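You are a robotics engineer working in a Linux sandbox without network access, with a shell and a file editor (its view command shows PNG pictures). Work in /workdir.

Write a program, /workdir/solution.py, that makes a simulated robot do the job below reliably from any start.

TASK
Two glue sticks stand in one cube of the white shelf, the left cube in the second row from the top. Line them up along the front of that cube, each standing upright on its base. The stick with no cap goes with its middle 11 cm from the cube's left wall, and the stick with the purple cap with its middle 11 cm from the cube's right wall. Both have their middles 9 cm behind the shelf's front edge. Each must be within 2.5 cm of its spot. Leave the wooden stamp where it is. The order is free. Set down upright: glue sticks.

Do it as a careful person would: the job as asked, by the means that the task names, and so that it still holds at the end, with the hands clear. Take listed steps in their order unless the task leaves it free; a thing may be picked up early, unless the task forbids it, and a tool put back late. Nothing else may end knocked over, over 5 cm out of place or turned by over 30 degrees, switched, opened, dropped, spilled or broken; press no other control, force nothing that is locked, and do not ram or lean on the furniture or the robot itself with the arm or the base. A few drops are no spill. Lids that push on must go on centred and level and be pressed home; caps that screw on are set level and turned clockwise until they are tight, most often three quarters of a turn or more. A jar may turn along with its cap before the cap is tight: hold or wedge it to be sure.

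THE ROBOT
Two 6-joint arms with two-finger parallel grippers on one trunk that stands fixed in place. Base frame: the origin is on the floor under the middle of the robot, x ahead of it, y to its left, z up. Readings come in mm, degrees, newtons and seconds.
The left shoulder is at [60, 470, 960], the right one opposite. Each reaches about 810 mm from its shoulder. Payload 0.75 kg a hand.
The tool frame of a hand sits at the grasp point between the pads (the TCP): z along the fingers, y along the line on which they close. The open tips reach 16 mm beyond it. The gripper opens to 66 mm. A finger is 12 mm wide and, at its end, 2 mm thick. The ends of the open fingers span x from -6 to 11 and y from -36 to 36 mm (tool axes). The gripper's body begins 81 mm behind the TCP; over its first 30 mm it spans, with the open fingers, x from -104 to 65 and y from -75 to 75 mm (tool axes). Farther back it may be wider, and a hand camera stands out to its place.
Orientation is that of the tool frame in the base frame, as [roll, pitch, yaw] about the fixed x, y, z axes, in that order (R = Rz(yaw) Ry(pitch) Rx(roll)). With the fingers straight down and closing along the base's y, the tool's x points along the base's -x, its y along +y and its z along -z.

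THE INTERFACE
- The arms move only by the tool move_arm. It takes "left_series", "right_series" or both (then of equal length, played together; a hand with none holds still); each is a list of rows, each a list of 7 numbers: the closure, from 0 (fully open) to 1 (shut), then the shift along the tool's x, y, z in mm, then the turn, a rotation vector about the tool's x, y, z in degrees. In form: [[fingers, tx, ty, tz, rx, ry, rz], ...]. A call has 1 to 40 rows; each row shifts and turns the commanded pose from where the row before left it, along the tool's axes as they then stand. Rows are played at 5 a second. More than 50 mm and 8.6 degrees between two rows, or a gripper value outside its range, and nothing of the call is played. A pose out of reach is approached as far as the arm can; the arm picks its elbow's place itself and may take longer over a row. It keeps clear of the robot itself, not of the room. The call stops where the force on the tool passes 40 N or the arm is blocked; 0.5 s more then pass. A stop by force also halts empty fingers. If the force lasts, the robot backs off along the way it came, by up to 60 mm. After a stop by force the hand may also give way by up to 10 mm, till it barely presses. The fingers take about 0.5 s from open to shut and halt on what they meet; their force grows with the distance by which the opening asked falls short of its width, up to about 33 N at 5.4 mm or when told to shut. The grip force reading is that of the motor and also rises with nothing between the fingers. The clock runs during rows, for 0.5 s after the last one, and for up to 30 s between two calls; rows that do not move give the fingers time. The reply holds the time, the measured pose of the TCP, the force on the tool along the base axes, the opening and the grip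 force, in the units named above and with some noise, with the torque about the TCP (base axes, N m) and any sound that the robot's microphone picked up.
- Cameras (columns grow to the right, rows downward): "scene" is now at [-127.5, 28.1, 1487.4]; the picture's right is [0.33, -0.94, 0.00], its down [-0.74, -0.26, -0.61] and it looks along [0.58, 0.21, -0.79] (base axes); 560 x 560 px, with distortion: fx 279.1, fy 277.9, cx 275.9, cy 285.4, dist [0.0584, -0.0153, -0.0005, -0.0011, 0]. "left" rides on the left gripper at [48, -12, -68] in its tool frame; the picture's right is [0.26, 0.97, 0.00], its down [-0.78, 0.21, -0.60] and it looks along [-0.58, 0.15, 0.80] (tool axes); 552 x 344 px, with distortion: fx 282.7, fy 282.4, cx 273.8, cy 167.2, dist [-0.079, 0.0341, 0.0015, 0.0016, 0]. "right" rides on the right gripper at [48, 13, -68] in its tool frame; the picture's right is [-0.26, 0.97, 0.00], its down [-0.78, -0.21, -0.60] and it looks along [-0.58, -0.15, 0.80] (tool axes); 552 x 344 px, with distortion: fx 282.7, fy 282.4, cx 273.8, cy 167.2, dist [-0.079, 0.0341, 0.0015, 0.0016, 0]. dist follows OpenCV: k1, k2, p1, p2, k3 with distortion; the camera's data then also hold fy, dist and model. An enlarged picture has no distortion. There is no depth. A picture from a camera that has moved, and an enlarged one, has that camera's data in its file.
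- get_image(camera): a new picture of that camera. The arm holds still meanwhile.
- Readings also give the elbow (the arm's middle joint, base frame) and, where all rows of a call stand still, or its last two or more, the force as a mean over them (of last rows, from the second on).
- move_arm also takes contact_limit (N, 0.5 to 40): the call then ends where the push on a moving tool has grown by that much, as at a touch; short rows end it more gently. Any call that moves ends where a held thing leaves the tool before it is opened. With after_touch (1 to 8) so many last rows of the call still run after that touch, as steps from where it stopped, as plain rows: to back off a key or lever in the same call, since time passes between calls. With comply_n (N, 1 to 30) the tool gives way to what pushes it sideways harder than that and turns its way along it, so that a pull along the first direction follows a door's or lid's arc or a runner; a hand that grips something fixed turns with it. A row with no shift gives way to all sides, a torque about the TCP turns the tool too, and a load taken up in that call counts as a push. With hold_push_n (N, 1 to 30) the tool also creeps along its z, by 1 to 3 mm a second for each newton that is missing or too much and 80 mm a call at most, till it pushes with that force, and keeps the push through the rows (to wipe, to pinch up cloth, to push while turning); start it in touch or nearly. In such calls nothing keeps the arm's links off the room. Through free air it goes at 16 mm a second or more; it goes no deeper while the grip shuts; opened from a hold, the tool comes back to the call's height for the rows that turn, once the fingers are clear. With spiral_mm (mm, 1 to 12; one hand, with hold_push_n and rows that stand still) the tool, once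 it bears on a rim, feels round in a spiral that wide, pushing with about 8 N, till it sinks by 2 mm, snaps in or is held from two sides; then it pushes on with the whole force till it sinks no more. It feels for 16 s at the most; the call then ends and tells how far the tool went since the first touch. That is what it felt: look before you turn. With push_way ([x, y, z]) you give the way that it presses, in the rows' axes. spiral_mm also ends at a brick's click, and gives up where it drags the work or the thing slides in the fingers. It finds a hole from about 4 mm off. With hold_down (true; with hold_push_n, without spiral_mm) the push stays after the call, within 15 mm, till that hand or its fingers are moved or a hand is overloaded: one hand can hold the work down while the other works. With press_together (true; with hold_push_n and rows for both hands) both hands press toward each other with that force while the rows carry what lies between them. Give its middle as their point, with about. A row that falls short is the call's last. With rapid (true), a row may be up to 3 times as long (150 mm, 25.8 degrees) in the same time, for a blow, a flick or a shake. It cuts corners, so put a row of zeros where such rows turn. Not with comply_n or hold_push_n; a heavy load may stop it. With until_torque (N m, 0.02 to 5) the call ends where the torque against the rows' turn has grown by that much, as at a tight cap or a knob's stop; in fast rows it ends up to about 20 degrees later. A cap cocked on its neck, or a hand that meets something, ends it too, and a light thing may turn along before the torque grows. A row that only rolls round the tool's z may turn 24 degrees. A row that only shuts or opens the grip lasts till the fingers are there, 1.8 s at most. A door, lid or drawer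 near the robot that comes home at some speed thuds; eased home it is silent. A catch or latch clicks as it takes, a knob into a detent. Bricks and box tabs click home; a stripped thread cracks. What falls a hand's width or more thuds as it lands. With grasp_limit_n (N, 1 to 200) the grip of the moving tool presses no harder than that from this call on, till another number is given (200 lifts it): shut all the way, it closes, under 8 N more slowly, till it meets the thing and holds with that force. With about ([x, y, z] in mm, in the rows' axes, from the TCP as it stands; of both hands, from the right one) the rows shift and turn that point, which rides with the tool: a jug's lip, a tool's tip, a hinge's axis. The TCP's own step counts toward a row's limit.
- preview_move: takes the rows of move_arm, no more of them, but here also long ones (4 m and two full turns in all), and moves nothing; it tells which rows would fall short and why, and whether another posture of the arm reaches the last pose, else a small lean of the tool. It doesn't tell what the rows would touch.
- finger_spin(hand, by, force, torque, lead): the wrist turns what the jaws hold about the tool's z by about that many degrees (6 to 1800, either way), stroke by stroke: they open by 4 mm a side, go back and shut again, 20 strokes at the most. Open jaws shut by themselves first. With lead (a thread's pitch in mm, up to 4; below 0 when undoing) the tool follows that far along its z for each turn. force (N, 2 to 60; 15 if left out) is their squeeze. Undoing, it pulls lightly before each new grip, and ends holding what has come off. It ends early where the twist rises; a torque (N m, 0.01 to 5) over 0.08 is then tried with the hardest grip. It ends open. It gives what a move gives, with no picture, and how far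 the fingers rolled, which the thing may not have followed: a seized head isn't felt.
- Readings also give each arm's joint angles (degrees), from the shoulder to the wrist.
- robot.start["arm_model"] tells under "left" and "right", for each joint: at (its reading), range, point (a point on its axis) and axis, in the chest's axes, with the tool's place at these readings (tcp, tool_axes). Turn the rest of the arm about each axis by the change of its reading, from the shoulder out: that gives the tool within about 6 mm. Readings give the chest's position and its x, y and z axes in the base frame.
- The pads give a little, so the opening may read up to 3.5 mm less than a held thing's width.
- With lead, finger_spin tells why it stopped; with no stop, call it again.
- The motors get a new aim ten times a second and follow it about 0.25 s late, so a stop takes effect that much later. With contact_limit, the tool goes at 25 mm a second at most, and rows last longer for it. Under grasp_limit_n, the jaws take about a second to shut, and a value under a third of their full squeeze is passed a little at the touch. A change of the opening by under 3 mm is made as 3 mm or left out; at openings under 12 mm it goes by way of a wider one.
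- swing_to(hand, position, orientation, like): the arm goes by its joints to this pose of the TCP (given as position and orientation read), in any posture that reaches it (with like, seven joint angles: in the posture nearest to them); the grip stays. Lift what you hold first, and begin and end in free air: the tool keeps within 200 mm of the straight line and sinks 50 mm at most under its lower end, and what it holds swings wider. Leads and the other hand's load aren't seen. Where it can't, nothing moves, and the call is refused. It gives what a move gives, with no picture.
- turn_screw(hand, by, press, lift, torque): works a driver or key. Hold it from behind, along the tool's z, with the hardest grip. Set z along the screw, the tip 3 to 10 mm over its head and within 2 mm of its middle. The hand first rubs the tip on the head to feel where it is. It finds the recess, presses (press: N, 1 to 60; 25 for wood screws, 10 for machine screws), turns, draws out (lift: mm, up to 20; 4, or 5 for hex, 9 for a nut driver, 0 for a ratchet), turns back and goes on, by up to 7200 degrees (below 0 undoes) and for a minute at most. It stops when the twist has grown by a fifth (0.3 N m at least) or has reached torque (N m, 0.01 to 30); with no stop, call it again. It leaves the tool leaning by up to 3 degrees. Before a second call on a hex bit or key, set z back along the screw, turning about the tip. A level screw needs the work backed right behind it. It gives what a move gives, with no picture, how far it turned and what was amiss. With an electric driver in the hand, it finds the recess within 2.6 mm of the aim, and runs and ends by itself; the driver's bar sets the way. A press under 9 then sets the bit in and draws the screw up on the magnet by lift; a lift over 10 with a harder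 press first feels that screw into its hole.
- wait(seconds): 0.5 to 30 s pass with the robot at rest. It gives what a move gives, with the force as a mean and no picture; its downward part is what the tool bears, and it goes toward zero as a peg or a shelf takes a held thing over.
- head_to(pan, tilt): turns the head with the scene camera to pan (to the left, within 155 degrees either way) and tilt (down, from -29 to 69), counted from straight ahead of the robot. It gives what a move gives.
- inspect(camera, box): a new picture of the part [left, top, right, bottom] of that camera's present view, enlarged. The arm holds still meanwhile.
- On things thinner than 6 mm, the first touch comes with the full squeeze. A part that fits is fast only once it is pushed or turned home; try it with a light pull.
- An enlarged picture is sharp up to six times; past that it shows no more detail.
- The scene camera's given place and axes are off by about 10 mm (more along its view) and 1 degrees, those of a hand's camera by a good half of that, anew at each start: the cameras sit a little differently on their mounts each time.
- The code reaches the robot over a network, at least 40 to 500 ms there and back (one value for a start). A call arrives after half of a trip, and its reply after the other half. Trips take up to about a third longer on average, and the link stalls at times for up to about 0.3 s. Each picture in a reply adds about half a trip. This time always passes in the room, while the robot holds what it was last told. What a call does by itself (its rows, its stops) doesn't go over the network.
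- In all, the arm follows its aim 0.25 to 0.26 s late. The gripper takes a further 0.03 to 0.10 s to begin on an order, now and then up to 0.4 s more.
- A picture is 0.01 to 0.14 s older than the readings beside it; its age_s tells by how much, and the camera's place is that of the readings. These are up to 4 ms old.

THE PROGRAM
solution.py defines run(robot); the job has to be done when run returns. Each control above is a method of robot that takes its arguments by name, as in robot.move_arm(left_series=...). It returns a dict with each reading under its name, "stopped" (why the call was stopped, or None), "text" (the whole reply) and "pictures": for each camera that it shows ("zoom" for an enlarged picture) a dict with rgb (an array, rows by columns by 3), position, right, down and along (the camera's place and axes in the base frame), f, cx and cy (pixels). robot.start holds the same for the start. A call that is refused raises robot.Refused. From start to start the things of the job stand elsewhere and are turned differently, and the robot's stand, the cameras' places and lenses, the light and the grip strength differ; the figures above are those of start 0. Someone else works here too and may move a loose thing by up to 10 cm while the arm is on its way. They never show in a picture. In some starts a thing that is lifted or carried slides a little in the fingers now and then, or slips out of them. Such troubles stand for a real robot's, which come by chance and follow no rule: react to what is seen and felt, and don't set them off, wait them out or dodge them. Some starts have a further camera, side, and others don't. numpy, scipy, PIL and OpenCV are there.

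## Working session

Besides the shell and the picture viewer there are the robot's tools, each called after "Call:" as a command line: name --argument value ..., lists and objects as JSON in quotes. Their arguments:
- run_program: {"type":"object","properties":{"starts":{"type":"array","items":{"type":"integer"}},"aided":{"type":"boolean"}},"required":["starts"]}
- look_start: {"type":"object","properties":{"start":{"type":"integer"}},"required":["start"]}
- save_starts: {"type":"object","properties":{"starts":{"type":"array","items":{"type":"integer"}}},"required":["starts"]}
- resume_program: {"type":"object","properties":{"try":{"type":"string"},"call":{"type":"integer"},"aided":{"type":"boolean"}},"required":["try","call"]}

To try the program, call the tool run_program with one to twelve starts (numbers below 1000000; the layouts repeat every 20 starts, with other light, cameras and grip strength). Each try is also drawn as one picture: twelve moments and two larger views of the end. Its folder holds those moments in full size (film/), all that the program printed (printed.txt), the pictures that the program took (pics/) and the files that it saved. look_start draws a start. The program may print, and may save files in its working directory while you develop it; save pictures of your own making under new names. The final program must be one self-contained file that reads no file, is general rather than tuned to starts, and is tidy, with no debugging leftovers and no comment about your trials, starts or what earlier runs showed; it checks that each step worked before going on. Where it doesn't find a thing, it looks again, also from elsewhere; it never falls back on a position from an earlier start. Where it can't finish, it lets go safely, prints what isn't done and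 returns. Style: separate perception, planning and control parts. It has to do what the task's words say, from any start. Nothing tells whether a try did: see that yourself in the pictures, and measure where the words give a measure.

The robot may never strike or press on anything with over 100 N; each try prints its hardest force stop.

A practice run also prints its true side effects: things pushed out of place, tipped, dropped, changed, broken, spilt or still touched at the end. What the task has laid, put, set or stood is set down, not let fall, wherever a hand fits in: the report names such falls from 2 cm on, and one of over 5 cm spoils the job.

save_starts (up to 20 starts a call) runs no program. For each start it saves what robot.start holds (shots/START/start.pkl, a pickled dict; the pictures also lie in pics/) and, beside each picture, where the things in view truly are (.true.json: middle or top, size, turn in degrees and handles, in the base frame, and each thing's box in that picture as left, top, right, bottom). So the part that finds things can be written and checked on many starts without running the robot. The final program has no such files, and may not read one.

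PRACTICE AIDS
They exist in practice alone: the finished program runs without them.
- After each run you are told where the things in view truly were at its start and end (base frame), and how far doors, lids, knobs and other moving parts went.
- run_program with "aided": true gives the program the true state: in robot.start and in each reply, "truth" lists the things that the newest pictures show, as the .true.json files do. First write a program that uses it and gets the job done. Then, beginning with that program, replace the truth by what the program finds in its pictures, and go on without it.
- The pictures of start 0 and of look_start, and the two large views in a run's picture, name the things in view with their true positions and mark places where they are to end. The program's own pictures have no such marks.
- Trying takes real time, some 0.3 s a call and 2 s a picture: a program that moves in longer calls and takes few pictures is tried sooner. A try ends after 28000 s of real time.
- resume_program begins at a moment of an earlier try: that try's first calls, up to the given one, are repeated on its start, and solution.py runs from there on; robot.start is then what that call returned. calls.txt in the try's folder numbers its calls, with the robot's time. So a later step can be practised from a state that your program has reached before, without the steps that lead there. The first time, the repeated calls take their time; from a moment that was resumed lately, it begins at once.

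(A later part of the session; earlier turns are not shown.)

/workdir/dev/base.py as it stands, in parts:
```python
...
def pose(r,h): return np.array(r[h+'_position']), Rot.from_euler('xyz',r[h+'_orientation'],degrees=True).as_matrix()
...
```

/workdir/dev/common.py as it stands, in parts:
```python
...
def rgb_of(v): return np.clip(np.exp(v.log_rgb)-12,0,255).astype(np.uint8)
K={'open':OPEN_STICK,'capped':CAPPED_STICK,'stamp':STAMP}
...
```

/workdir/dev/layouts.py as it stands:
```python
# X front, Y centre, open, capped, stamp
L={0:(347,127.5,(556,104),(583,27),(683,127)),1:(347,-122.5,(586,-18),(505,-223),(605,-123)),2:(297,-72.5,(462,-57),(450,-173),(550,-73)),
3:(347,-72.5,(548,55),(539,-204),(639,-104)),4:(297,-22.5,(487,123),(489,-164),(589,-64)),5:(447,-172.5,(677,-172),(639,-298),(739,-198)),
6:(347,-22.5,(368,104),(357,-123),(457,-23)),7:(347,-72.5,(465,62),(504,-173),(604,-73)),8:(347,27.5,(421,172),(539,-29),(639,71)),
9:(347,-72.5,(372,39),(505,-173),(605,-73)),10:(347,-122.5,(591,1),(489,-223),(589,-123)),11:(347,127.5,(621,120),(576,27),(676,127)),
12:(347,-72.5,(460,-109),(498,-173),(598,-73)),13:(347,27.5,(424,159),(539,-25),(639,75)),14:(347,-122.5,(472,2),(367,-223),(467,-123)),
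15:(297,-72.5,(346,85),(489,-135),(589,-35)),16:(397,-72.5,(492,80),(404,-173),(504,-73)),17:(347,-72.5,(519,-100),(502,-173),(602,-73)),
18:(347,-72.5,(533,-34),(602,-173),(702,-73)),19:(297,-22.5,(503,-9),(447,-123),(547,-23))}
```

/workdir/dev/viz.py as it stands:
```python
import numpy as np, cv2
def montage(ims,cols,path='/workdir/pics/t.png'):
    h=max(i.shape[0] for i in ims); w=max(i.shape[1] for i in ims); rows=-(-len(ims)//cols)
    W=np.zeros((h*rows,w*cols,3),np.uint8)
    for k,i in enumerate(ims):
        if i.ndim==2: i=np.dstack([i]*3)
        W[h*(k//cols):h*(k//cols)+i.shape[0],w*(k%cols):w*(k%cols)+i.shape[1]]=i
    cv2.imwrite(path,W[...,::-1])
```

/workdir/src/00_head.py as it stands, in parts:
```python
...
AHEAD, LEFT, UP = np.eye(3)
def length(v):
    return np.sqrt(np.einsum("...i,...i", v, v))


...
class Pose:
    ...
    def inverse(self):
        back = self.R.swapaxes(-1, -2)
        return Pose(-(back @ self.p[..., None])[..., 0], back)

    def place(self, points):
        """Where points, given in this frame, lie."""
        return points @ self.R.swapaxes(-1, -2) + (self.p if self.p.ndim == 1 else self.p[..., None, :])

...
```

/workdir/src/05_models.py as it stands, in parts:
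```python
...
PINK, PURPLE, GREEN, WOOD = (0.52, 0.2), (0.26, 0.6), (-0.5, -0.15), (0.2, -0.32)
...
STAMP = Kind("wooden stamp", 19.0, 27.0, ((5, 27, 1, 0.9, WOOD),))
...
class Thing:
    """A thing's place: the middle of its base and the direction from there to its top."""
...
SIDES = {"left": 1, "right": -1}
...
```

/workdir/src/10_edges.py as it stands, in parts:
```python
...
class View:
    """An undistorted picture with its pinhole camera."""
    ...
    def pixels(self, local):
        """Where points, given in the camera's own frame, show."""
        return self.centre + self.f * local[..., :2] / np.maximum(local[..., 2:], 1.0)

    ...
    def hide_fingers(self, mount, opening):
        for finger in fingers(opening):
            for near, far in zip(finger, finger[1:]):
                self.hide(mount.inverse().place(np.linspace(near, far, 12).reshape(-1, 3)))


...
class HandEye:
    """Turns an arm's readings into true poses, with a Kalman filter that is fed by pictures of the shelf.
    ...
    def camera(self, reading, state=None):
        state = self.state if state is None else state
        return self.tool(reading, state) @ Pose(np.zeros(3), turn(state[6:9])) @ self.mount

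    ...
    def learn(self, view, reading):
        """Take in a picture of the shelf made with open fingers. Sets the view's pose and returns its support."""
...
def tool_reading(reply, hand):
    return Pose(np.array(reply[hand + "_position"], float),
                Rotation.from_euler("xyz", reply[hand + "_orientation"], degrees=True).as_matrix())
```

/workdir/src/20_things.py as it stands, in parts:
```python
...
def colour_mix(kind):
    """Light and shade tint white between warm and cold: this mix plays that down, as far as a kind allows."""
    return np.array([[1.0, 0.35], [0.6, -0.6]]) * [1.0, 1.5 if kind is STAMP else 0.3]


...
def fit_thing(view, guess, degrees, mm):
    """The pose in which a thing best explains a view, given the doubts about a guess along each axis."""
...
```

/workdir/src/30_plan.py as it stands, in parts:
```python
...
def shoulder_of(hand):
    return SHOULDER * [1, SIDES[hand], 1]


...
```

View /workdir/runs/009_start55/film.png

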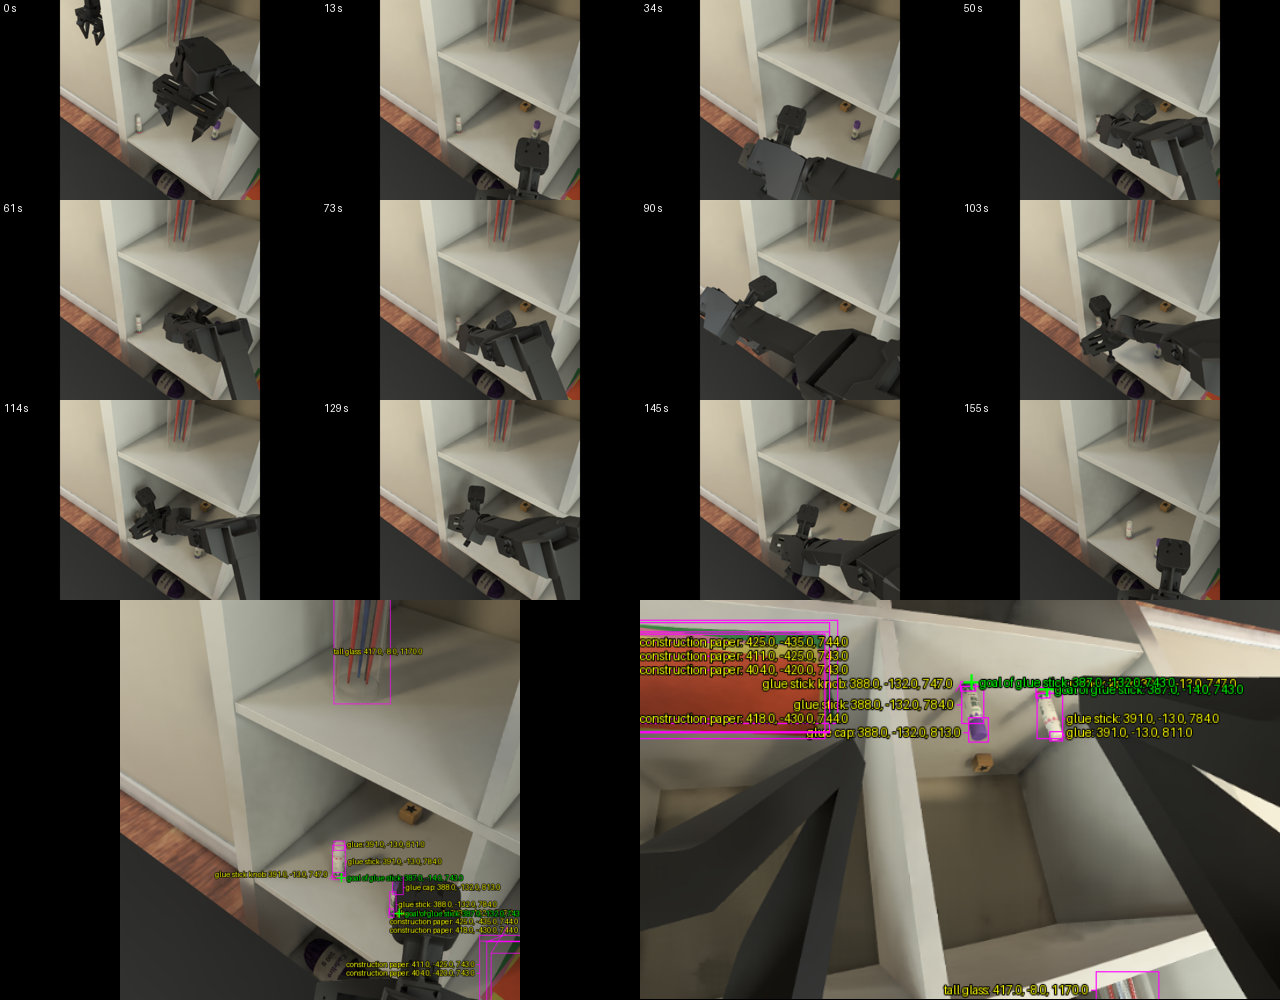

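Call:
run_program --starts '[40,41,43,45,46,48,50,51]'

```text
start 40: the program ran to its end; ended at 150 s after 93 calls; force stops 0; side effects: none; picture: runs/010_start40/film.png
truly, at the start (base frame, mm): glue stick middle [556.0, 104.0, 784.0], turned -10.0 degrees; second left craft shelf cube top [539.0, 128.0, 743.0], turned -90.0 degrees; glue stick middle [583.0, 27.0, 784.0], turned -90.0 degrees; tall glass middle [467.0, 192.0, 1170.0], turned -84.0 degrees; glue middle [556.0, 104.0, 811.0], slid to 8.0 (shut 0.0, open 20.0); glue stick knob middle [556.0, 104.0, 747.0], turned to 720.0 degrees (shut 0.0, open 1800.0); construction paper middle [475.0, -235.0, 744.0], its own corners [[414.0, -112.0, 744.0], [385.0, -340.0, 744.0], [536.0, -358.0, 744.0], [564.0, -130.0, 744.0]], 100% lying open; construction paper middle [468.0, -230.0, 744.0], its own corners [[390.0, -117.0, 744.0], [394.0, -346.0, 744.0], [546.0, -343.0, 744.0], [542.0, -114.0, 744.0]], 100% lying open; construction paper middle [461.0, -225.0, 743.0], its own corners [[393.0, -105.0, 743.0], [377.0, -334.0, 743.0], [529.0, -344.0, 743.0], [545.0, -116.0, 743.0]], 100% lying open; construction paper middle [454.0, -220.0, 743.0], its own corners [[372.0, -110.0, 743.0], [384.0, -338.0, 743.0], [536.0, -331.0, 743.0], [524.0, -102.0, 743.0]], 100% lying open; food box middle [439.0, -227.0, 1126.0], turned -90.0 degrees; glue cap middle [583.0, 27.0, 813.0], turned -90.0 degrees; lid middle [439.0, -227.0, 1155.0], turned -90.0 degrees; glue stick knob middle [583.0, 27.0, 747.0], turned to -0.0 degrees (shut 0.0, open 1800.0); star stamp middle [683.0, 127.0, 756.0], turned -90.0 degrees; ball of yarn middle [596.0, -227.0, 1135.0], turned -89.0 degrees
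truly, at the end (base frame, mm): glue stick middle [444.0, 183.0, 784.0], turned -10.0 degrees; second left craft shelf cube top [539.0, 128.0, 743.0], turned -90.0 degrees; glue stick middle [441.0, 68.0, 784.0], turned -71.0 degrees; food box middle [439.0, -227.0, 1126.0], turned -90.0 degrees; lid middle [439.0, -227.0, 1155.0], turned -90.0 degrees; glue middle [444.0, 183.0, 811.0], slid to 8.0 (shut 0.0, open 20.0); tall glass middle [467.0, 192.0, 1170.0], turned -84.0 degrees; glue stick knob middle [444.0, 183.0, 747.0], turned to 720.0 degrees (shut 0.0, open 1800.0); glue cap middle [441.0, 68.0, 813.0], turned -71.0 degrees; construction paper middle [454.0, -220.0, 743.0], its own corners [[372.0, -110.0, 743.0], [384.0, -338.0, 743.0], [536.0, -331.0, 743.0], [524.0, -102.0, 743.0]], 100% lying open; construction paper middle [461.0, -225.0, 743.0], its own corners [[393.0, -105.0, 743.0], [377.0, -334.0, 743.0], [529.0, -344.0, 743.0], [545.0, -116.0, 743.0]], 100% lying open; construction paper middle [468.0, -230.0, 744.0], its own corners [[390.0, -117.0, 744.0], [394.0, -346.0, 744.0], [546.0, -343.0, 744.0], [542.0, -114.0, 744.0]], 100% lying open; construction paper middle [475.0, -235.0, 744.0], its own corners [[414.0, -112.0, 744.0], [385.0, -340.0, 744.0], [536.0, -358.0, 744.0], [564.0, -130.0, 744.0]], 100% lying open; glue stick knob middle [441.0, 68.0, 747.0], turned to -0.0 degrees (shut 0.0, open 1800.0)
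truly, parts that move: glue slides from 0 (shut) to 20 (open) mm: 8 at the start, 8 to 8 on the way, 8 at the end; glue stick knob turns from 0 (shut) to 1800 (open) degrees: 720 at the start, 720 to 720 on the way, 720 at the end; glue stick knob turns from 0 (shut) to 1800 (open) degrees: -0 at the start, -0 to -0 on the way, -0 at the end; glue stick knob turns from 0 (shut) to 1800 (open) degrees: 720 at the start, 720 to 720 on the way, 720 at the end; glue stick knob turns from 0 (shut) to 1800 (open) degrees: 720 at the start, 720 to 720 on the way, 720 at the end; glue stick knob turns from 0 (shut) to 1800 (open) degrees: 720 at the start, 720 to 720 on the way, 720 at the end; glue stick knob turns from 0 (shut) to 1800 (open) degrees: 720 at the start, 720 to 720 on the way, 720 at the end; glue stick knob turns from 0 (shut) to 1800 (open) degrees: 720 at the start, 720 to 720 on the way, 720 at the end
Both glue sticks stand on their spots.
calls 93 cpu 19

start 41: the program ran to its end; ended at 137 s after 88 calls; force stops 0; side effects: none; picture: runs/010_start41/film.png
truly, at the start (base frame, mm): glue stick middle [586.0, -18.0, 784.0], turned -147.0 degrees; second left craft shelf cube top [539.0, -122.0, 743.0], turned -90.0 degrees; glue stick middle [505.0, -223.0, 784.0], turned -90.0 degrees; glue cap middle [505.0, -223.0, 813.0], turned -90.0 degrees; tall glass middle [467.0, -58.0, 1170.0], turned -84.0 degrees; glue stick knob middle [505.0, -223.0, 747.0], turned to -0.0 degrees (shut 0.0, open 1800.0); glue middle [586.0, -18.0, 811.0], slid to 8.0 (shut 0.0, open 20.0); construction paper middle [454.0, -470.0, 743.0], its own corners [[372.0, -360.0, 743.0], [384.0, -588.0, 743.0], [536.0, -581.0, 743.0], [524.0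, -352.0, 743.0]], 100% lying open; construction paper middle [461.0, -475.0, 743.0], its own corners [[393.0, -355.0, 743.0], [377.0, -584.0, 743.0], [529.0, -594.0, 743.0], [545.0, -366.0, 743.0]], 100% lying open; star stamp middle [605.0, -123.0, 756.0], turned -90.0 degrees; construction paper middle [468.0, -480.0, 744.0], its own corners [[390.0, -367.0, 744.0], [394.0, -596.0, 744.0], [546.0, -593.0, 744.0], [542.0, -364.0, 744.0]], 100% lying open; construction paper middle [475.0, -485.0, 744.0], its own corners [[414.0, -362.0, 744.0], [385.0, -590.0, 744.0], [536.0, -608.0, 744.0], [564.0, -380.0, 744.0]], 100% lying open; glue stick knob middle [586.0, -18.0, 747.0], turned to 720.0 degrees (shut 0.0, open 1800.0)
truly, at the end (base frame, mm): glue stick middle [438.0, -61.0, 784.0], turned -157.0 degrees; second left craft shelf cube top [539.0, -122.0, 743.0], turned -90.0 degrees; glue stick middle [440.0, -177.0, 784.0], turned -89.0 degrees; glue cap middle [440.0, -177.0, 813.0], turned -89.0 degrees; glue stick knob middle [440.0, -177.0, 747.0], turned to -0.0 degrees (shut 0.0, open 1800.0); glue middle [438.0, -61.0, 811.0], slid to 8.0 (shut 0.0, open 20.0); tall glass middle [467.0, -58.0, 1170.0], turned -84.0 degrees; glue stick knob middle [438.0, -61.0, 747.0], turned to 719.9 degrees (shut 0.0, open 1800.0)
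truly, parts that move: glue stick knob turns from 0 (shut) to 1800 (open) degrees: -0 at the start, -0 to -0 on the way, -0 at the end; glue slides from 0 (shut) to 20 (open) mm: 8 at the start, 8 to 8 on the way, 8 at the end; glue stick knob turns from 0 (shut) to 1800 (open) degrees: 720 at the start, 720 to 720 on the way, 720 at the end; glue stick knob turns from 0 (shut) to 1800 (open) degrees: -0 at the start, -0 to 720 on the way, 719.9 at the end; glue stick knob turns from 0 (shut) to 1800 (open) degrees: 0 at the start, 0 to 0 on the way, 0 at the end; glue stick knob turns from 0 (shut) to 1800 (open) degrees: 0 at the start, 0 to 0 on the way, 0 at the end; glue stick knob turns from 0 (shut) to 1800 (open) degrees: 0 at the start, 0 to 0 on the way, 0 at the end; glue stick knob turns from 0 (shut) to 1800 (open) degrees: 0 at the start, 0 to 0 on the way, 0 at the end
Both glue sticks stand on their spots.
calls 88 cpu 18

start 43: the program ran to its end; ended at 168 s after 98 calls; force stops 0; side effects: none; picture: runs/010_start43/film.png
truly, at the start (base frame, mm): glue stick middle [548.0, 55.0, 784.0], turned -12.0 degrees; glue stick middle [539.0, -204.0, 784.0], turned -90.0 degrees; tall glass middle [467.0, -8.0, 1170.0], turned -84.0 degrees; art brush middle [475.0, -28.0, 1222.0], turned -67.0 degrees; glue cap middle [539.0, -204.0, 813.0], turned -90.0 degrees; art brush middle [485.0, -20.0, 1222.0], turned -35.0 degrees; art brush middle [489.0, -3.0, 1222.0], turned 13.0 degrees; art brush middle [480.0, 7.0, 1220.0], turned 11.0 degrees; glue stick knob middle [539.0, -204.0, 747.0], turned to -0.0 degrees (shut 0.0, open 1800.0); construction paper middle [454.0, -420.0, 743.0], its own corners [[372.0, -310.0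, 743.0], [384.0, -538.0, 743.0], [536.0, -531.0, 743.0], [524.0, -302.0, 743.0]], 100% lying open; construction paper middle [461.0, -425.0, 743.0], its own corners [[393.0, -305.0, 743.0], [377.0, -534.0, 743.0], [529.0, -545.0, 743.0], [545.0, -316.0, 743.0]], 100% lying open; construction paper middle [468.0, -430.0, 744.0], its own corners [[390.0, -317.0, 744.0], [394.0, -546.0, 744.0], [546.0, -543.0, 744.0], [542.0, -314.0, 744.0]], 100% lying open; construction paper middle [475.0, -435.0, 744.0], its own corners [[414.0, -312.0, 744.0], [385.0, -540.0, 744.0], [536.0, -558.0, 744.0], [564.0, -330.0, 744.0]], 100% lying open; glue middle [548.0, 55.0, 811.0], slid to 8.0 (shut 0.0, open 20.0); glue stick knob middle [548.0, 55.0, 747.0], turned to 720.0 degrees (shut 0.0, open 1800.0)
truly, at the end (base frame, mm): glue stick middle [436.0, -10.0, 784.0], turned -46.0 degrees; second left craft shelf cube top [539.0, -73.0, 743.0], turned -90.0 degrees; glue stick middle [438.0, -128.0, 784.0], turned -80.0 degrees; glue cap middle [438.0, -128.0, 813.0], turned -80.0 degrees; glue stick knob middle [438.0, -128.0, 747.0], turned to 0.0 degrees (shut 0.0, open 1800.0); construction paper middle [454.0, -420.0, 743.0], its own corners [[372.0, -310.0, 743.0], [384.0, -538.0, 743.0], [536.0, -531.0, 743.0], [524.0, -302.0, 743.0]], 100% lying open; glue middle [436.0, -10.0, 811.0], slid to 8.0 (shut 0.0, open 20.0); construction paper middle [461.0, -425.0, 743.0], its own corners [[393.0, -305.0, 743.0], [377.0, -534.0, 743.0], [529.0, -545.0, 743.0], [545.0, -316.0, 743.0]], 100% lying open
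truly, parts that move: glue stick knob turns from 0 (shut) to 1800 (open) degrees: -0 at the start, -0 to -0 on the way, -0 at the end; glue slides from 0 (shut) to 20 (open) mm: 8 at the start, 8 to 8 on the way, 8 at the end; glue stick knob turns from 0 (shut) to 1800 (open) degrees: 720 at the start, 720 to 720 on the way, 720 at the end; glue stick knob turns from 0 (shut) to 1800 (open) degrees: -0 at the start, -0 to -0 on the way, 0 at the end; glue stick knob turns from 0 (shut) to 1800 (open) degrees: -0 at the start, -0 to -0 on the way, -0 at the end; glue stick knob turns from 0 (shut) to 1800 (open) degrees: -0 at the start, -0 to -0 on the way, -0 at the end; glue stick knob turns from 0 (shut) to 1800 (open) degrees: -0 at the start, -0 to -0 on the way, -0 at the end; glue stick knob turns from 0 (shut) to 1800 (open) degrees: -0 at the start, -0 to -0 on the way, -0 at the end
Both glue sticks stand on their spots.
calls 98 cpu 19

start 45: the program ran to its end; ended at 138 s after 95 calls; force stops 0; side effects: none; picture: runs/010_start45/film.png
truly, at the start (base frame, mm): glue stick middle [677.0, -172.0, 784.0], turned -167.0 degrees; second left craft shelf cube top [639.0, -173.0, 743.0], turned -90.0 degrees; glue stick middle [639.0, -298.0, 784.0], turned -90.0 degrees; glue cap middle [639.0, -298.0, 813.0], turned -90.0 degrees; tall glass middle [567.0, -108.0, 1170.0], turned -84.0 degrees; glue stick knob middle [639.0, -298.0, 747.0], turned to -0.0 degrees (shut 0.0, open 1800.0); food box middle [539.0, -528.0, 1126.0], turned -90.0 degrees; construction paper middle [554.0, -520.0, 743.0], its own corners [[472.0, -410.0, 743.0], [484.0, -638.0, 743.0], [636.0, -631.0, 743.0], [624.0, -402.0, 743.0]], 100%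 lying open; glue middle [677.0, -172.0, 811.0], slid to 8.0 (shut 0.0, open 20.0); lid middle [539.0, -528.0, 1155.0], turned -90.0 degrees; construction paper middle [561.0, -525.0, 743.0], its own corners [[493.0, -405.0, 743.0], [477.0, -634.0, 743.0], [629.0, -645.0, 743.0], [645.0, -416.0, 743.0]], 100% lying open; construction paper middle [568.0, -530.0, 744.0], its own corners [[490.0, -417.0, 744.0], [494.0, -646.0, 744.0], [646.0, -643.0, 744.0], [642.0, -414.0, 744.0]], 100% lying open; art brush middle [575.0, -128.0, 1222.0], turned -67.0 degrees; construction paper middle [575.0, -535.0, 744.0], its own corners [[514.0, -412.0, 744.0], [485.0, -640.0, 744.0], [636.0, -658.0, 744.0], [664.0, -430.0, 744.0]], 100% lying open; glue stick knob middle [677.0, -172.0, 747.0], turned to 720.0 degrees (shut 0.0, open 1800.0); art brush middle [580.0, -93.0, 1220.0], turned 11.0 degrees
truly, at the end (base frame, mm): glue stick middle [540.0, -115.0, 784.0], turned -168.0 degrees; second left craft shelf cube top [639.0, -173.0, 743.0], turned -90.0 degrees; glue stick middle [539.0, -232.0, 784.0], turned -70.0 degrees; glue cap middle [539.0, -232.0, 813.0], turned -70.0 degrees
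truly, parts that move: glue stick knob turns from 0 (shut) to 1800 (open) degrees: -0 at the start, -0 to -0 on the way, -0 at the end; glue slides from 0 (shut) to 20 (open) mm: 8 at the start, 8 to 8 on the way, 8 at the end; glue stick knob turns from 0 (shut) to 1800 (open) degrees: 720 at the start, 720 to 720 on the way, 720 at the end; glue stick knob turns from 0 (shut) to 1800 (open) degrees: 720 at the start, 720 to 720 on the way, 720 at the end; glue stick knob turns from 0 (shut) to 1800 (open) degrees: 720 at the start, 720 to 720 on the way, 720 at the end; glue stick knob turns from 0 (shut) to 1800 (open) degrees: 720 at the start, 720 to 720 on the way, 720 at the end; glue stick knob turns from 0 (shut) to 1800 (open) degrees: 720 at the start, 720 to 720 on the way, 720 at the end; glue stick knob turns from 0 (shut) to 1800 (open) degrees: 720 at the start, 720 to 720 on the way, 720 at the end
Both glue sticks stand on their spots.
calls 95 cpu 21

start 46: the program ran to its end; ended at 126 s after 87 calls; force stops 0; side effects: none; picture: runs/010_start46/film.png
truly, at the start (base frame, mm): glue stick middle [368.0, 104.0, 784.0], turned 177.0 degrees; glue stick middle [357.0, -123.0, 784.0], turned -90.0 degrees; glue cap middle [357.0, -123.0, 813.0], turned -90.0 degrees; lid middle [439.0, -378.0, 1155.0], turned -90.0 degrees; tall glass middle [467.0, 42.0, 1170.0], turned -84.0 degrees; glue stick knob middle [357.0, -123.0, 747.0], turned to -0.0 degrees (shut 0.0, open 1800.0); star stamp middle [457.0, -23.0, 756.0], turned -90.0 degrees; glue middle [368.0, 104.0, 811.0], slid to 8.0 (shut 0.0, open 20.0); construction paper middle [454.0, -370.0, 743.0], its own corners [[372.0, -260.0, 743.0], [384.0, -488.0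, 743.0], [536.0, -481.0, 743.0], [524.0, -252.0, 743.0]], 100% lying open; construction paper middle [461.0, -375.0, 743.0], its own corners [[393.0, -255.0, 743.0], [377.0, -484.0, 743.0], [529.0, -495.0, 743.0], [545.0, -266.0, 743.0]], 100% lying open; construction paper middle [468.0, -380.0, 744.0], its own corners [[390.0, -267.0, 744.0], [394.0, -496.0, 744.0], [546.0, -493.0, 744.0], [542.0, -264.0, 744.0]], 100% lying open; glue stick knob middle [368.0, 104.0, 747.0], turned to 720.0 degrees (shut 0.0, open 1800.0); construction paper middle [475.0, -385.0, 744.0], its own corners [[414.0, -262.0, 744.0], [385.0, -490.0, 744.0], [536.0, -508.0, 744.0], [564.0, -280.0, 744.0]], 100% lying open
truly, at the end (base frame, mm): glue stick middle [437.0, 39.0, 784.0], turned 146.0 degrees; second left craft shelf cube top [539.0, -23.0, 743.0], turned -90.0 degrees; glue stick middle [437.0, -78.0, 784.0], turned -89.0 degrees; lid middle [439.0, -378.0, 1155.0], turned -90.0 degrees; glue cap middle [437.0, -78.0, 813.0], turned -89.0 degrees; construction paper middle [454.0, -370.0, 743.0], its own corners [[372.0, -260.0, 743.0], [384.0, -488.0, 743.0], [536.0, -481.0, 743.0], [524.0, -252.0, 743.0]], 100% lying open; glue middle [437.0, 39.0, 811.0], slid to 8.0 (shut 0.0, open 20.0); construction paper middle [461.0, -375.0, 743.0], its own corners [[393.0, -255.0, 743.0], [377.0, -484.0, 743.0], [529.0, -495.0, 743.0], [545.0, -266.0, 743.0]], 100% lying open; glue stick knob middle [437.0, -78.0, 747.0], turned to 0.0 degrees (shut 0.0, open 1800.0); construction paper middle [468.0, -380.0, 744.0], its own corners [[390.0, -267.0, 744.0], [394.0, -496.0, 744.0], [546.0, -493.0, 744.0], [542.0, -264.0, 744.0]], 100% lying open; construction paper middle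 [475.0, -385.0, 744.0], its own corners [[414.0, -262.0, 744.0], [385.0, -490.0, 744.0], [536.0, -508.0, 744.0], [564.0, -280.0, 744.0]], 100% lying open; tall glass middle [467.0, 42.0, 1170.0], turned -84.0 degrees
truly, parts that move: glue stick knob turns from 0 (shut) to 1800 (open) degrees: -0 at the start, -0 to -0 on the way, -0 at the end; glue slides from 0 (shut) to 20 (open) mm: 8 at the start, 8 to 8 on the way, 8 at the end; glue stick knob turns from 0 (shut) to 1800 (open) degrees: 720 at the start, 720 to 720 on the way, 720 at the end; glue stick knob turns from 0 (shut) to 1800 (open) degrees: -0 at the start, -0 to -0 on the way, -0 at the end; glue stick knob turns from 0 (shut) to 1800 (open) degrees: 0 at the start, 0 to 0 on the way, 0 at the end; glue stick knob turns from 0 (shut) to 1800 (open) degrees: 0 at the start, 0 to 0 on the way, 0 at the end; glue stick knob turns from 0 (shut) to 1800 (open) degrees: 0 at the start, 0 to 0 on the way, 0 at the end; glue stick knob turns from 0 (shut) to 1800 (open) degrees: 0 at the start, 0 to 0 on the way, 0 at the end
Both glue sticks stand on their spots.
calls 87 cpu 21

start 48: the program ran to its end; ended at 157 s after 107 calls; force stops 0; side effects: none; picture: runs/010_start48/film.png
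truly, at the start (base frame, mm): glue stick middle [421.0, 172.0, 784.0], turned -103.0 degrees; second left craft shelf cube top [539.0, 28.0, 743.0], turned -90.0 degrees; glue stick middle [539.0, -29.0, 784.0], turned -90.0 degrees; glue cap middle [539.0, -29.0, 813.0], turned -90.0 degrees; glue middle [421.0, 172.0, 811.0], slid to 8.0 (shut 0.0, open 20.0); glue stick knob middle [539.0, -29.0, 747.0], turned to -0.0 degrees (shut 0.0, open 1800.0); construction paper middle [454.0, -320.0, 743.0], its own corners [[372.0, -210.0, 743.0], [384.0, -438.0, 743.0], [536.0, -431.0, 743.0], [524.0, -202.0, 743.0]], 100% lying open; construction paper middle [461.0, -325.0, 743.0], its own corners [[393.0, -205.0, 743.0], [377.0, -434.0, 743.0], [529.0, -444.0, 743.0], [545.0, -216.0, 743.0]], 100% lying open; tall glass middle [467.0, 92.0, 1170.0], turned -84.0 degrees; construction paper middle [468.0, -330.0, 744.0], its own corners [[390.0, -217.0, 744.0], [394.0, -446.0, 744.0], [546.0, -443.0, 744.0], [542.0, -214.0, 744.0]], 100% lying open; glue stick knob middle [421.0, 172.0, 747.0], turned to 720.0 degrees (shut 0.0, open 1800.0); construction paper middle [475.0, -335.0, 744.0], its own corners [[414.0, -212.0, 744.0], [385.0, -440.0, 744.0], [536.0, -458.0, 744.0], [564.0, -230.0, 744.0]], 100% lying open; star stamp middle [639.0, 71.0, 756.0], turned -90.0 degrees
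truly, at the end (base frame, mm): glue stick middle [442.0, 87.0, 784.0], turned -143.0 degrees; second left craft shelf cube top [539.0, 28.0, 743.0], turned -90.0 degrees; glue stick middle [442.0, -31.0, 784.0], turned -90.0 degrees; glue middle [442.0, 87.0, 811.0], slid to 8.0 (shut 0.0, open 20.0); tall glass middle [467.0, 92.0, 1170.0], turned -84.0 degrees; construction paper middle [454.0, -320.0, 743.0], its own corners [[372.0, -210.0, 743.0], [384.0, -438.0, 743.0], [536.0, -431.0, 743.0], [524.0, -202.0, 743.0]], 100% lying open; construction paper middle [461.0, -325.0, 743.0], its own corners [[393.0, -205.0, 743.0], [377.0, -434.0, 743.0], [529.0, -444.0, 743.0], [545.0, -216.0, 743.0]], 100% lying open; construction paper middle [468.0, -330.0, 744.0], its own corners [[390.0, -217.0, 744.0], [394.0, -446.0, 744.0], [546.0, -443.0, 744.0], [542.0, -214.0, 744.0]], 100% lying open; construction paper middle [475.0, -335.0, 744.0], its own corners [[414.0, -212.0, 744.0], [385.0, -440.0, 744.0], [536.0, -458.0, 744.0], [564.0, -230.0, 744.0]], 100% lying open; glue stick knob middle [442.0, 87.0, 747.0], turned to 720.0 degrees (shut 0.0, open 1800.0); glue cap middle [442.0, -31.0, 813.0], turned -90.0 degrees
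truly, parts that move: glue slides from 0 (shut) to 20 (open) mm: 8 at the start, 8 to 8 on the way, 8 at the end; glue stick knob turns from 0 (shut) to 1800 (open) degrees: -0 at the start, -0 to -0 on the way, -0 at the end; glue stick knob turns from 0 (shut) to 1800 (open) degrees: 720 at the start, 720 to 720 on the way, 720 at the end; glue stick knob turns from 0 (shut) to 1800 (open) degrees: 720 at the start, 720 to 720 on the way, 720 at the end; glue stick knob turns from 0 (shut) to 1800 (open) degrees: 0 at the start, 0 to 0 on the way, 0 at the end; glue stick knob turns from 0 (shut) to 1800 (open) degrees: 0 at the start, 0 to 0 on the way, 0 at the end; glue stick knob turns from 0 (shut) to 1800 (open) degrees: 0 at the start, 0 to 0 on the way, 0 at the end; glue stick knob turns from 0 (shut) to 1800 (open) degrees: 0 at the start, 0 to 0 on the way, 0 at the end
Both glue sticks stand on their spots.
calls 107 cpu 26

start 50: the program ran to its end; ended at 166 s after 86 calls; force stops 0; side effects: none; picture: runs/010_start50/film.png
truly, at the start (base frame, mm): glue stick middle [591.0, 1.0, 784.0], turned -63.0 degrees; second left craft shelf cube top [539.0, -123.0, 743.0], turned -90.0 degrees; glue stick middle [489.0, -223.0, 784.0], turned -90.0 degrees; tall glass middle [467.0, -58.0, 1170.0], turned -84.0 degrees; glue cap middle [489.0, -223.0, 813.0], turned -90.0 degrees; art brush middle [475.0, -78.0, 1222.0], turned -67.0 degrees; art brush middle [485.0, -70.0, 1222.0], turned -35.0 degrees; glue stick knob middle [489.0, -223.0, 747.0], turned to -0.0 degrees (shut 0.0, open 1800.0); food box middle [439.0, -478.0, 1126.0], turned -90.0 degrees; art brush middle [480.0, -43.0, 1220.0], turned 11.0 degrees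; art brush middle [489.0, -53.0, 1222.0], turned 13.0 degrees; lid middle [439.0, -478.0, 1155.0], turned -90.0 degrees; star stamp middle [589.0, -123.0, 756.0], turned -90.0 degrees; construction paper middle [454.0, -470.0, 743.0], its own corners [[372.0, -360.0, 743.0], [384.0, -588.0, 743.0], [536.0, -581.0, 743.0], [524.0, -352.0, 743.0]], 100% lying open; construction paper middle [461.0, -475.0, 743.0], its own corners [[393.0, -355.0, 743.0], [377.0, -584.0, 743.0], [529.0, -595.0, 743.0], [545.0, -366.0, 743.0]], 100% lying open; construction paper middle [468.0, -480.0, 744.0], its own corners [[390.0, -367.0, 744.0], [394.0, -596.0, 744.0], [546.0, -593.0, 744.0], [542.0, -364.0, 744.0]], 100% lying open
truly, at the end (base frame, mm): glue stick middle [436.0, -60.0, 784.0], turned -93.0 degrees; second left craft shelf cube top [539.0, -123.0, 743.0], turned -90.0 degrees; glue stick middle [438.0, -178.0, 784.0], turned -90.0 degrees; glue cap middle [438.0, -178.0, 813.0], turned -90.0 degrees; food box middle [439.0, -478.0, 1126.0], turned -90.0 degrees; glue stick knob middle [438.0, -178.0, 747.0], turned to 0.0 degrees (shut 0.0, open 1800.0); lid middle [439.0, -478.0, 1155.0], turned -90.0 degrees; glue middle [436.0, -60.0, 811.0], slid to 8.0 (shut 0.0, open 20.0); tall glass middle [467.0, -58.0, 1170.0], turned -84.0 degrees; glue stick knob middle [436.0, -60.0, 747.0], turned to 719.9 degrees (shut 0.0, open 1800.0); construction paper middle [454.0, -470.0, 743.0], its own corners [[372.0, -360.0, 743.0], [384.0, -588.0, 743.0], [536.0, -581.0, 743.0], [524.0, -352.0, 743.0]], 100% lying open
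truly, parts that move: glue stick knob turns from 0 (shut) to 1800 (open) degrees: -0 at the start, -0 to 720 on the way, 719.9 at the end; glue slides from 0 (shut) to 20 (open) mm: 8 at the start, 8 to 8 on the way, 8 at the end; glue stick knob turns from 0 (shut) to 1800 (open) degrees: -0 at the start, -0 to -0 on the way, -0 at the end; glue stick knob turns from 0 (shut) to 1800 (open) degrees: 720 at the start, 720 to 720 on the way, 720 at the end; glue stick knob turns from 0 (shut) to 1800 (open) degrees: 0 at the start, 0 to 0 on the way, 0 at the end; glue stick knob turns from 0 (shut) to 1800 (open) degrees: 719.9 at the start, 719.9 to 719.9 on the way, 719.9 at the end
Both glue sticks stand on their spots.
calls 86 cpu 18

start 51: the program ran to its end; ended at 200 s after 128 calls; force stops 0; side effects: none; picture: runs/010_start51/film.png
truly, at the start (base frame, mm): glue stick middle [621.0, 120.0, 784.0], turned 72.0 degrees; second left craft shelf cube top [539.0, 128.0, 743.0], turned -90.0 degrees; glue stick middle [576.0, 27.0, 784.0], turned -90.0 degrees; tall glass middle [467.0, 192.0, 1170.0], turned -84.0 degrees; construction paper middle [475.0, -235.0, 744.0], its own corners [[414.0, -112.0, 744.0], [385.0, -340.0, 744.0], [536.0, -358.0, 744.0], [564.0, -130.0, 744.0]], 100% lying open; construction paper middle [468.0, -230.0, 744.0], its own corners [[390.0, -117.0, 744.0], [394.0, -346.0, 744.0], [546.0, -343.0, 744.0], [542.0, -114.0, 744.0]], 100% lying open; construction paper middle [461.0, -225.0, 743.0], its own corners [[393.0, -105.0, 743.0], [377.0, -334.0, 743.0], [529.0, -344.0, 743.0], [545.0, -116.0, 743.0]], 100% lying open; construction paper middle [454.0, -220.0, 743.0], its own corners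 [[372.0, -110.0, 743.0], [384.0, -338.0, 743.0], [536.0, -331.0, 743.0], [524.0, -102.0, 743.0]], 100% lying open; food box middle [439.0, -227.0, 1126.0], turned -90.0 degrees; glue cap middle [576.0, 27.0, 813.0], turned -90.0 degrees; lid middle [439.0, -227.0, 1155.0], turned -90.0 degrees; glue middle [621.0, 120.0, 811.0], slid to 8.0 (shut 0.0, open 20.0); glue stick knob middle [576.0, 27.0, 747.0], turned to -0.0 degrees (shut 0.0, open 1800.0); glue stick knob middle [621.0, 120.0, 747.0], turned to 720.0 degrees (shut 0.0, open 1800.0)
truly, at the end (base frame, mm): glue stick middle [441.0, 184.0, 784.0], turned 92.0 degrees; second left craft shelf cube top [539.0, 128.0, 743.0], turned -90.0 degrees; glue stick middle [441.0, 65.0, 784.0], turned -83.0 degrees; food box middle [439.0, -227.0, 1126.0], turned -90.0 degrees; glue middle [441.0, 184.0, 811.0], slid to 8.0 (shut 0.0, open 20.0); lid middle [439.0, -227.0, 1155.0], turned -90.0 degrees; tall glass middle [467.0, 192.0, 1170.0], turned -84.0 degrees; glue stick knob middle [441.0, 184.0, 747.0], turned to 719.9 degrees (shut 0.0, open 1800.0); glue cap middle [441.0, 65.0, 813.0], turned -83.0 degrees; construction paper middle [454.0, -220.0, 743.0], its own corners [[372.0, -110.0, 743.0], [384.0, -338.0, 743.0], [536.0, -331.0, 743.0], [524.0, -102.0, 743.0]], 100% lying open; construction paper middle [461.0, -225.0, 743.0], its own corners [[393.0, -105.0, 743.0], [377.0, -334.0, 743.0], [529.0, -344.0, 743.0], [545.0, -116.0, 743.0]], 100% lying open; construction paper middle [468.0, -230.0, 744.0], its own corners [[390.0, -117.0, 744.0], [394.0, -346.0, 744.0], [546.0, -343.0, 744.0], [542.0, -114.0, 744.0]], 100% lying open; construction paper middle [475.0, -235.0, 744.0], its own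 corners [[414.0, -112.0, 744.0], [385.0, -340.0, 744.0], [536.0, -358.0, 744.0], [564.0, -130.0, 744.0]], 100% lying open; glue stick knob middle [441.0, 65.0, 747.0], turned to 0.1 degrees (shut 0.0, open 1800.0)
truly, parts that move: glue slides from 0 (shut) to 20 (open) mm: 8 at the start, 8 to 8 on the way, 8 at the end; glue stick knob turns from 0 (shut) to 1800 (open) degrees: -0 at the start, -0 to -0 on the way, 0 at the end; glue stick knob turns from 0 (shut) to 1800 (open) degrees: 720 at the start, 720 to 720 on the way, 720 at the end; glue stick knob turns from 0 (shut) to 1800 (open) degrees: -0 at the start, -0 to 0.1 on the way, 0.1 at the end; glue stick knob turns from 0 (shut) to 1800 (open) degrees: 0 at the start, 0 to 0 on the way, 0 at the end; glue stick knob turns from 0 (shut) to 1800 (open) degrees: 0 at the start, 0 to 0 on the way, 0 at the end; glue stick knob turns from 0 (shut) to 1800 (open) degrees: 0 at the start, 0 to 0 on the way, 0 at the end; glue stick knob turns from 0 (shut) to 1800 (open) degrees: 0 at the start, 0 to 0 on the way, 0 at the end
Both glue sticks stand on their spots.
calls 128 cpu 25
```

```bash
cd /workdir && python3 dev/summ.py 010
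```

```text
010_start40 cube 354 128 s266 L55ocs L44oc 
  #17 l o(209,-23)>(90,59) c0.02 o50 h10 p45 aim[-2  2 -1] w17.4 ih(2 0.3 2 t0) ih(2 0.3 2 t0) L56ocs 
  #51 l c(238,-102)>(90,-59) c0.07 o50 h-20 p31 aim[-3  4 -2] w17.6 ih(1 -0.2 3 t0) ih(1 -0.1 3 t0) L56ocs
010_start41 cube 348 -125 s201 L63ocs L62ocs 
  #17 r c(160,-102)>(90,-59) c0.03 o50 h-30 p37 aim[-3 -3  0] w17.8 ih(1 0.2 0 t0) ih(1 0.2 0 t0) L62ocs 
  #49 r o(242,106)>(90,59) c0.11 o50 h20 p31 aim[-1 -6  0] w17.4 ih(3 -0.1 -1 t0) ih(3 -0.1 -1 t0) L66ocs
010_start43 cube 356 -69 s229 L63ocs L54cs 
  #17 r c(194,-133)>(90,-59) c0.12 o50 h-50 p31 aim[0 0 3] w17.8 ih(0 -0.5 -0 t0) ih(0 -0.6 -0 t0) e7 L68ocs 
  #59 r o(203,128)>(90,59) c0.29 o36 h40 p25 aim[ 1 -3  3] w17.8 ih(1 -0.4 -1 t0) ih(2 -0.6 -1 t0) L73ocs
010_start45 cube 452 -167 s343 L54ocs L48oc 
  #18 r o(236,-2)>(90,59) c0.01 o50 h10 p45 aim[-6  5  0] w17.5 ih(2 -0.1 -1 t0) ih(1 0.0 -1 t0) L54ocs 
  #57 r c(196,-126)>(90,-59) c0.05 o50 h-40 p37 aim[-4  1  1] w17.7 ih(1 -0.5 -1 t0) ih(1 -0.5 -1 t0) L54ocs
010_start46 cube 347 -21 s299 L58ocs L66ocs 
  #18 r c(11,-101)>(90,-59) c0.02 o50 h-10 p45 aim[0 0 0] w17.9 ih(0 0.1 -1 t0) ih(0 0.0 -1 t0) L63ocs 
  #53 r o(22,128)>(90,59) c0.03 o50 h40 p37 aim[ 3 -1  1] w17.1 ih(3 0.3 1 t0) ih(3 0.2 1 t0) L65ocs
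010_start48 cube 344 29 s284 L64cs L67ocs 
  #19 l c(194,-58)>(90,-59) c0.10 o50 h-20 p37 L58ocs L55ocs 
  #32 l c(195,-56)>(90,-59) c0.02 o50 h-20 p37 aim[-5 -2 -1] w17.6 ih(1 0.4 1 t0) ih(1 0.6 1 t0) L58ocs 
  #67 l o(75,145)>(90,59) c0.13 o36 h70 p37 aim[-3  1  1] w18.0 ih(3 0.7 -1 t0) ih(3 0.7 -1 t0) L58ocs
010_start50 cube 349 -124 s205 L61ocs L59cs 
  #17 r c(143,-101)>(90,-59) c0.03 o50 h-30 p37 aim[ 0 -2  3] w17.7 ih(1 -0.2 1 t0) ih(1 -0.2 1 t0) L62ocs 
  #49 r o(246,125)>(90,59) c0.21 o50 h30 p25 aim[ 1 -4  3] w17.2 ih(3 0.1 -1 t0) ih(3 0.2 -1 t0) L63ocs
010_start51 cube 344 120 s248 L51oc L50oc L54c L40 L25oc L36o 
  #34 l c(231,-100)>(90,-59) c0.05 o50 h-20 p37 aim[-3 -1 -1] w17.5 ih(1 0.3 1 t0) ih(3 0.4 1 t0) L55oc L49oc L55c L40oc L28oc L35oc 
  #90 l o(272,-9)>(90,59) c0.06 o50 h0 p31 aim[ 0  1 -1] w17.5 ih(2 0.4 1 t0) ih(2 0.5 1 t0) L53ocs
```

```bash
cd /workdir && cat >> dev/common.py <<'E'
def replay(run):
    """yields (call number, hand, view with pose, eye, reading, width, is_shelf_view) for each hand picture of a recorded run"""
    f=glob.glob('/workdir/runs/'+run+'*/rec.pkl')[0]; d=pickle.load(open(f,'rb')); s=d['start']; n=int(f.split('start')[1].split('/')[0])
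    origin=np.array([*L[n%20][:2],743.]); noms={h:tool_reading(s,h).inverse()@View(s['pictures'][h]).pose for h in SIDES}
    eyes={h:HandEye(shoulder_of(h),origin,noms[h]) for h in SIDES}; last=s; k=0
    for i,(name,kw,r) in enumerate(d['calls']):
        if name=='move_arm': last=r
        if name!='get_image': continue
        k+=1
        if k<=2: continue
        h=kw['camera']; v=View(r['pictures'][h]); rd=v.pose@noms[h].inverse(); w=last[h+'_width']; e=eyes[h]
        shelf=w>64 and rd.p[2]>860
        if shelf: e.learn(v,rd)
        else:
            v.pose=e.camera(rd)
            if w>24: v.hide_fingers(e.mount,w)
        yield i+1,h,v,e,rd,w,shelf
def truth(n):
    X,Y,*ps=L[n%20]; return {k:Thing(k,np.array([p[0]-X,p[1]-Y,0.]),UP) for k,p in zip(K.values(),ps)}
E
cat > /tmp/a.py <<'E'
exec(open('/workdir/dev/common.py').read())
ims=[]
for i,h,v,e,rd,w,shelf in replay('010_start51'):
    if not shelf or i>34: continue
    t=truth(51)[STAMP]; s=fit_thing(v,t,0,(10,10,0)); print(i,s.thing.base-t.base,s.likeness,s.in_sight)
    px=tuple(v.pixels(v.pose.inverse().place(t.middle)))
    colour, mix = np.array(WOOD), colour_mix(STAMP)
    strength = v.colour @ (mix @ (colour @ mix)) / length(colour @ mix) ** 2
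    for im in (rgb_of(v),np.clip(strength*128+64,0,255).astype(np.uint8)): ims.append(cv2.resize(cv2.getRectSubPix(im,(130,90),px),None,fx=2,fy=2))
montage(ims,4)
E
python3 /tmp/a.py
```

```text
13 [2.2 7.3 0. ] 0.5628836971634281 0.9999999999659435
17 [3.4 2.1 0. ] -0.36773942955284555 0.9999999999692663
21 [0. 0. 0.] 0.0 0.0
26 [-1.5  1.6  0. ] -0.020209934326642198 0.7679496724109758
30 [1.5 5.8 0. ] 0.13763144857150134 0.9999999999791416
34 [-1.5 -0.1  0. ] -0.22600493647642916 0.9999999999833681
```

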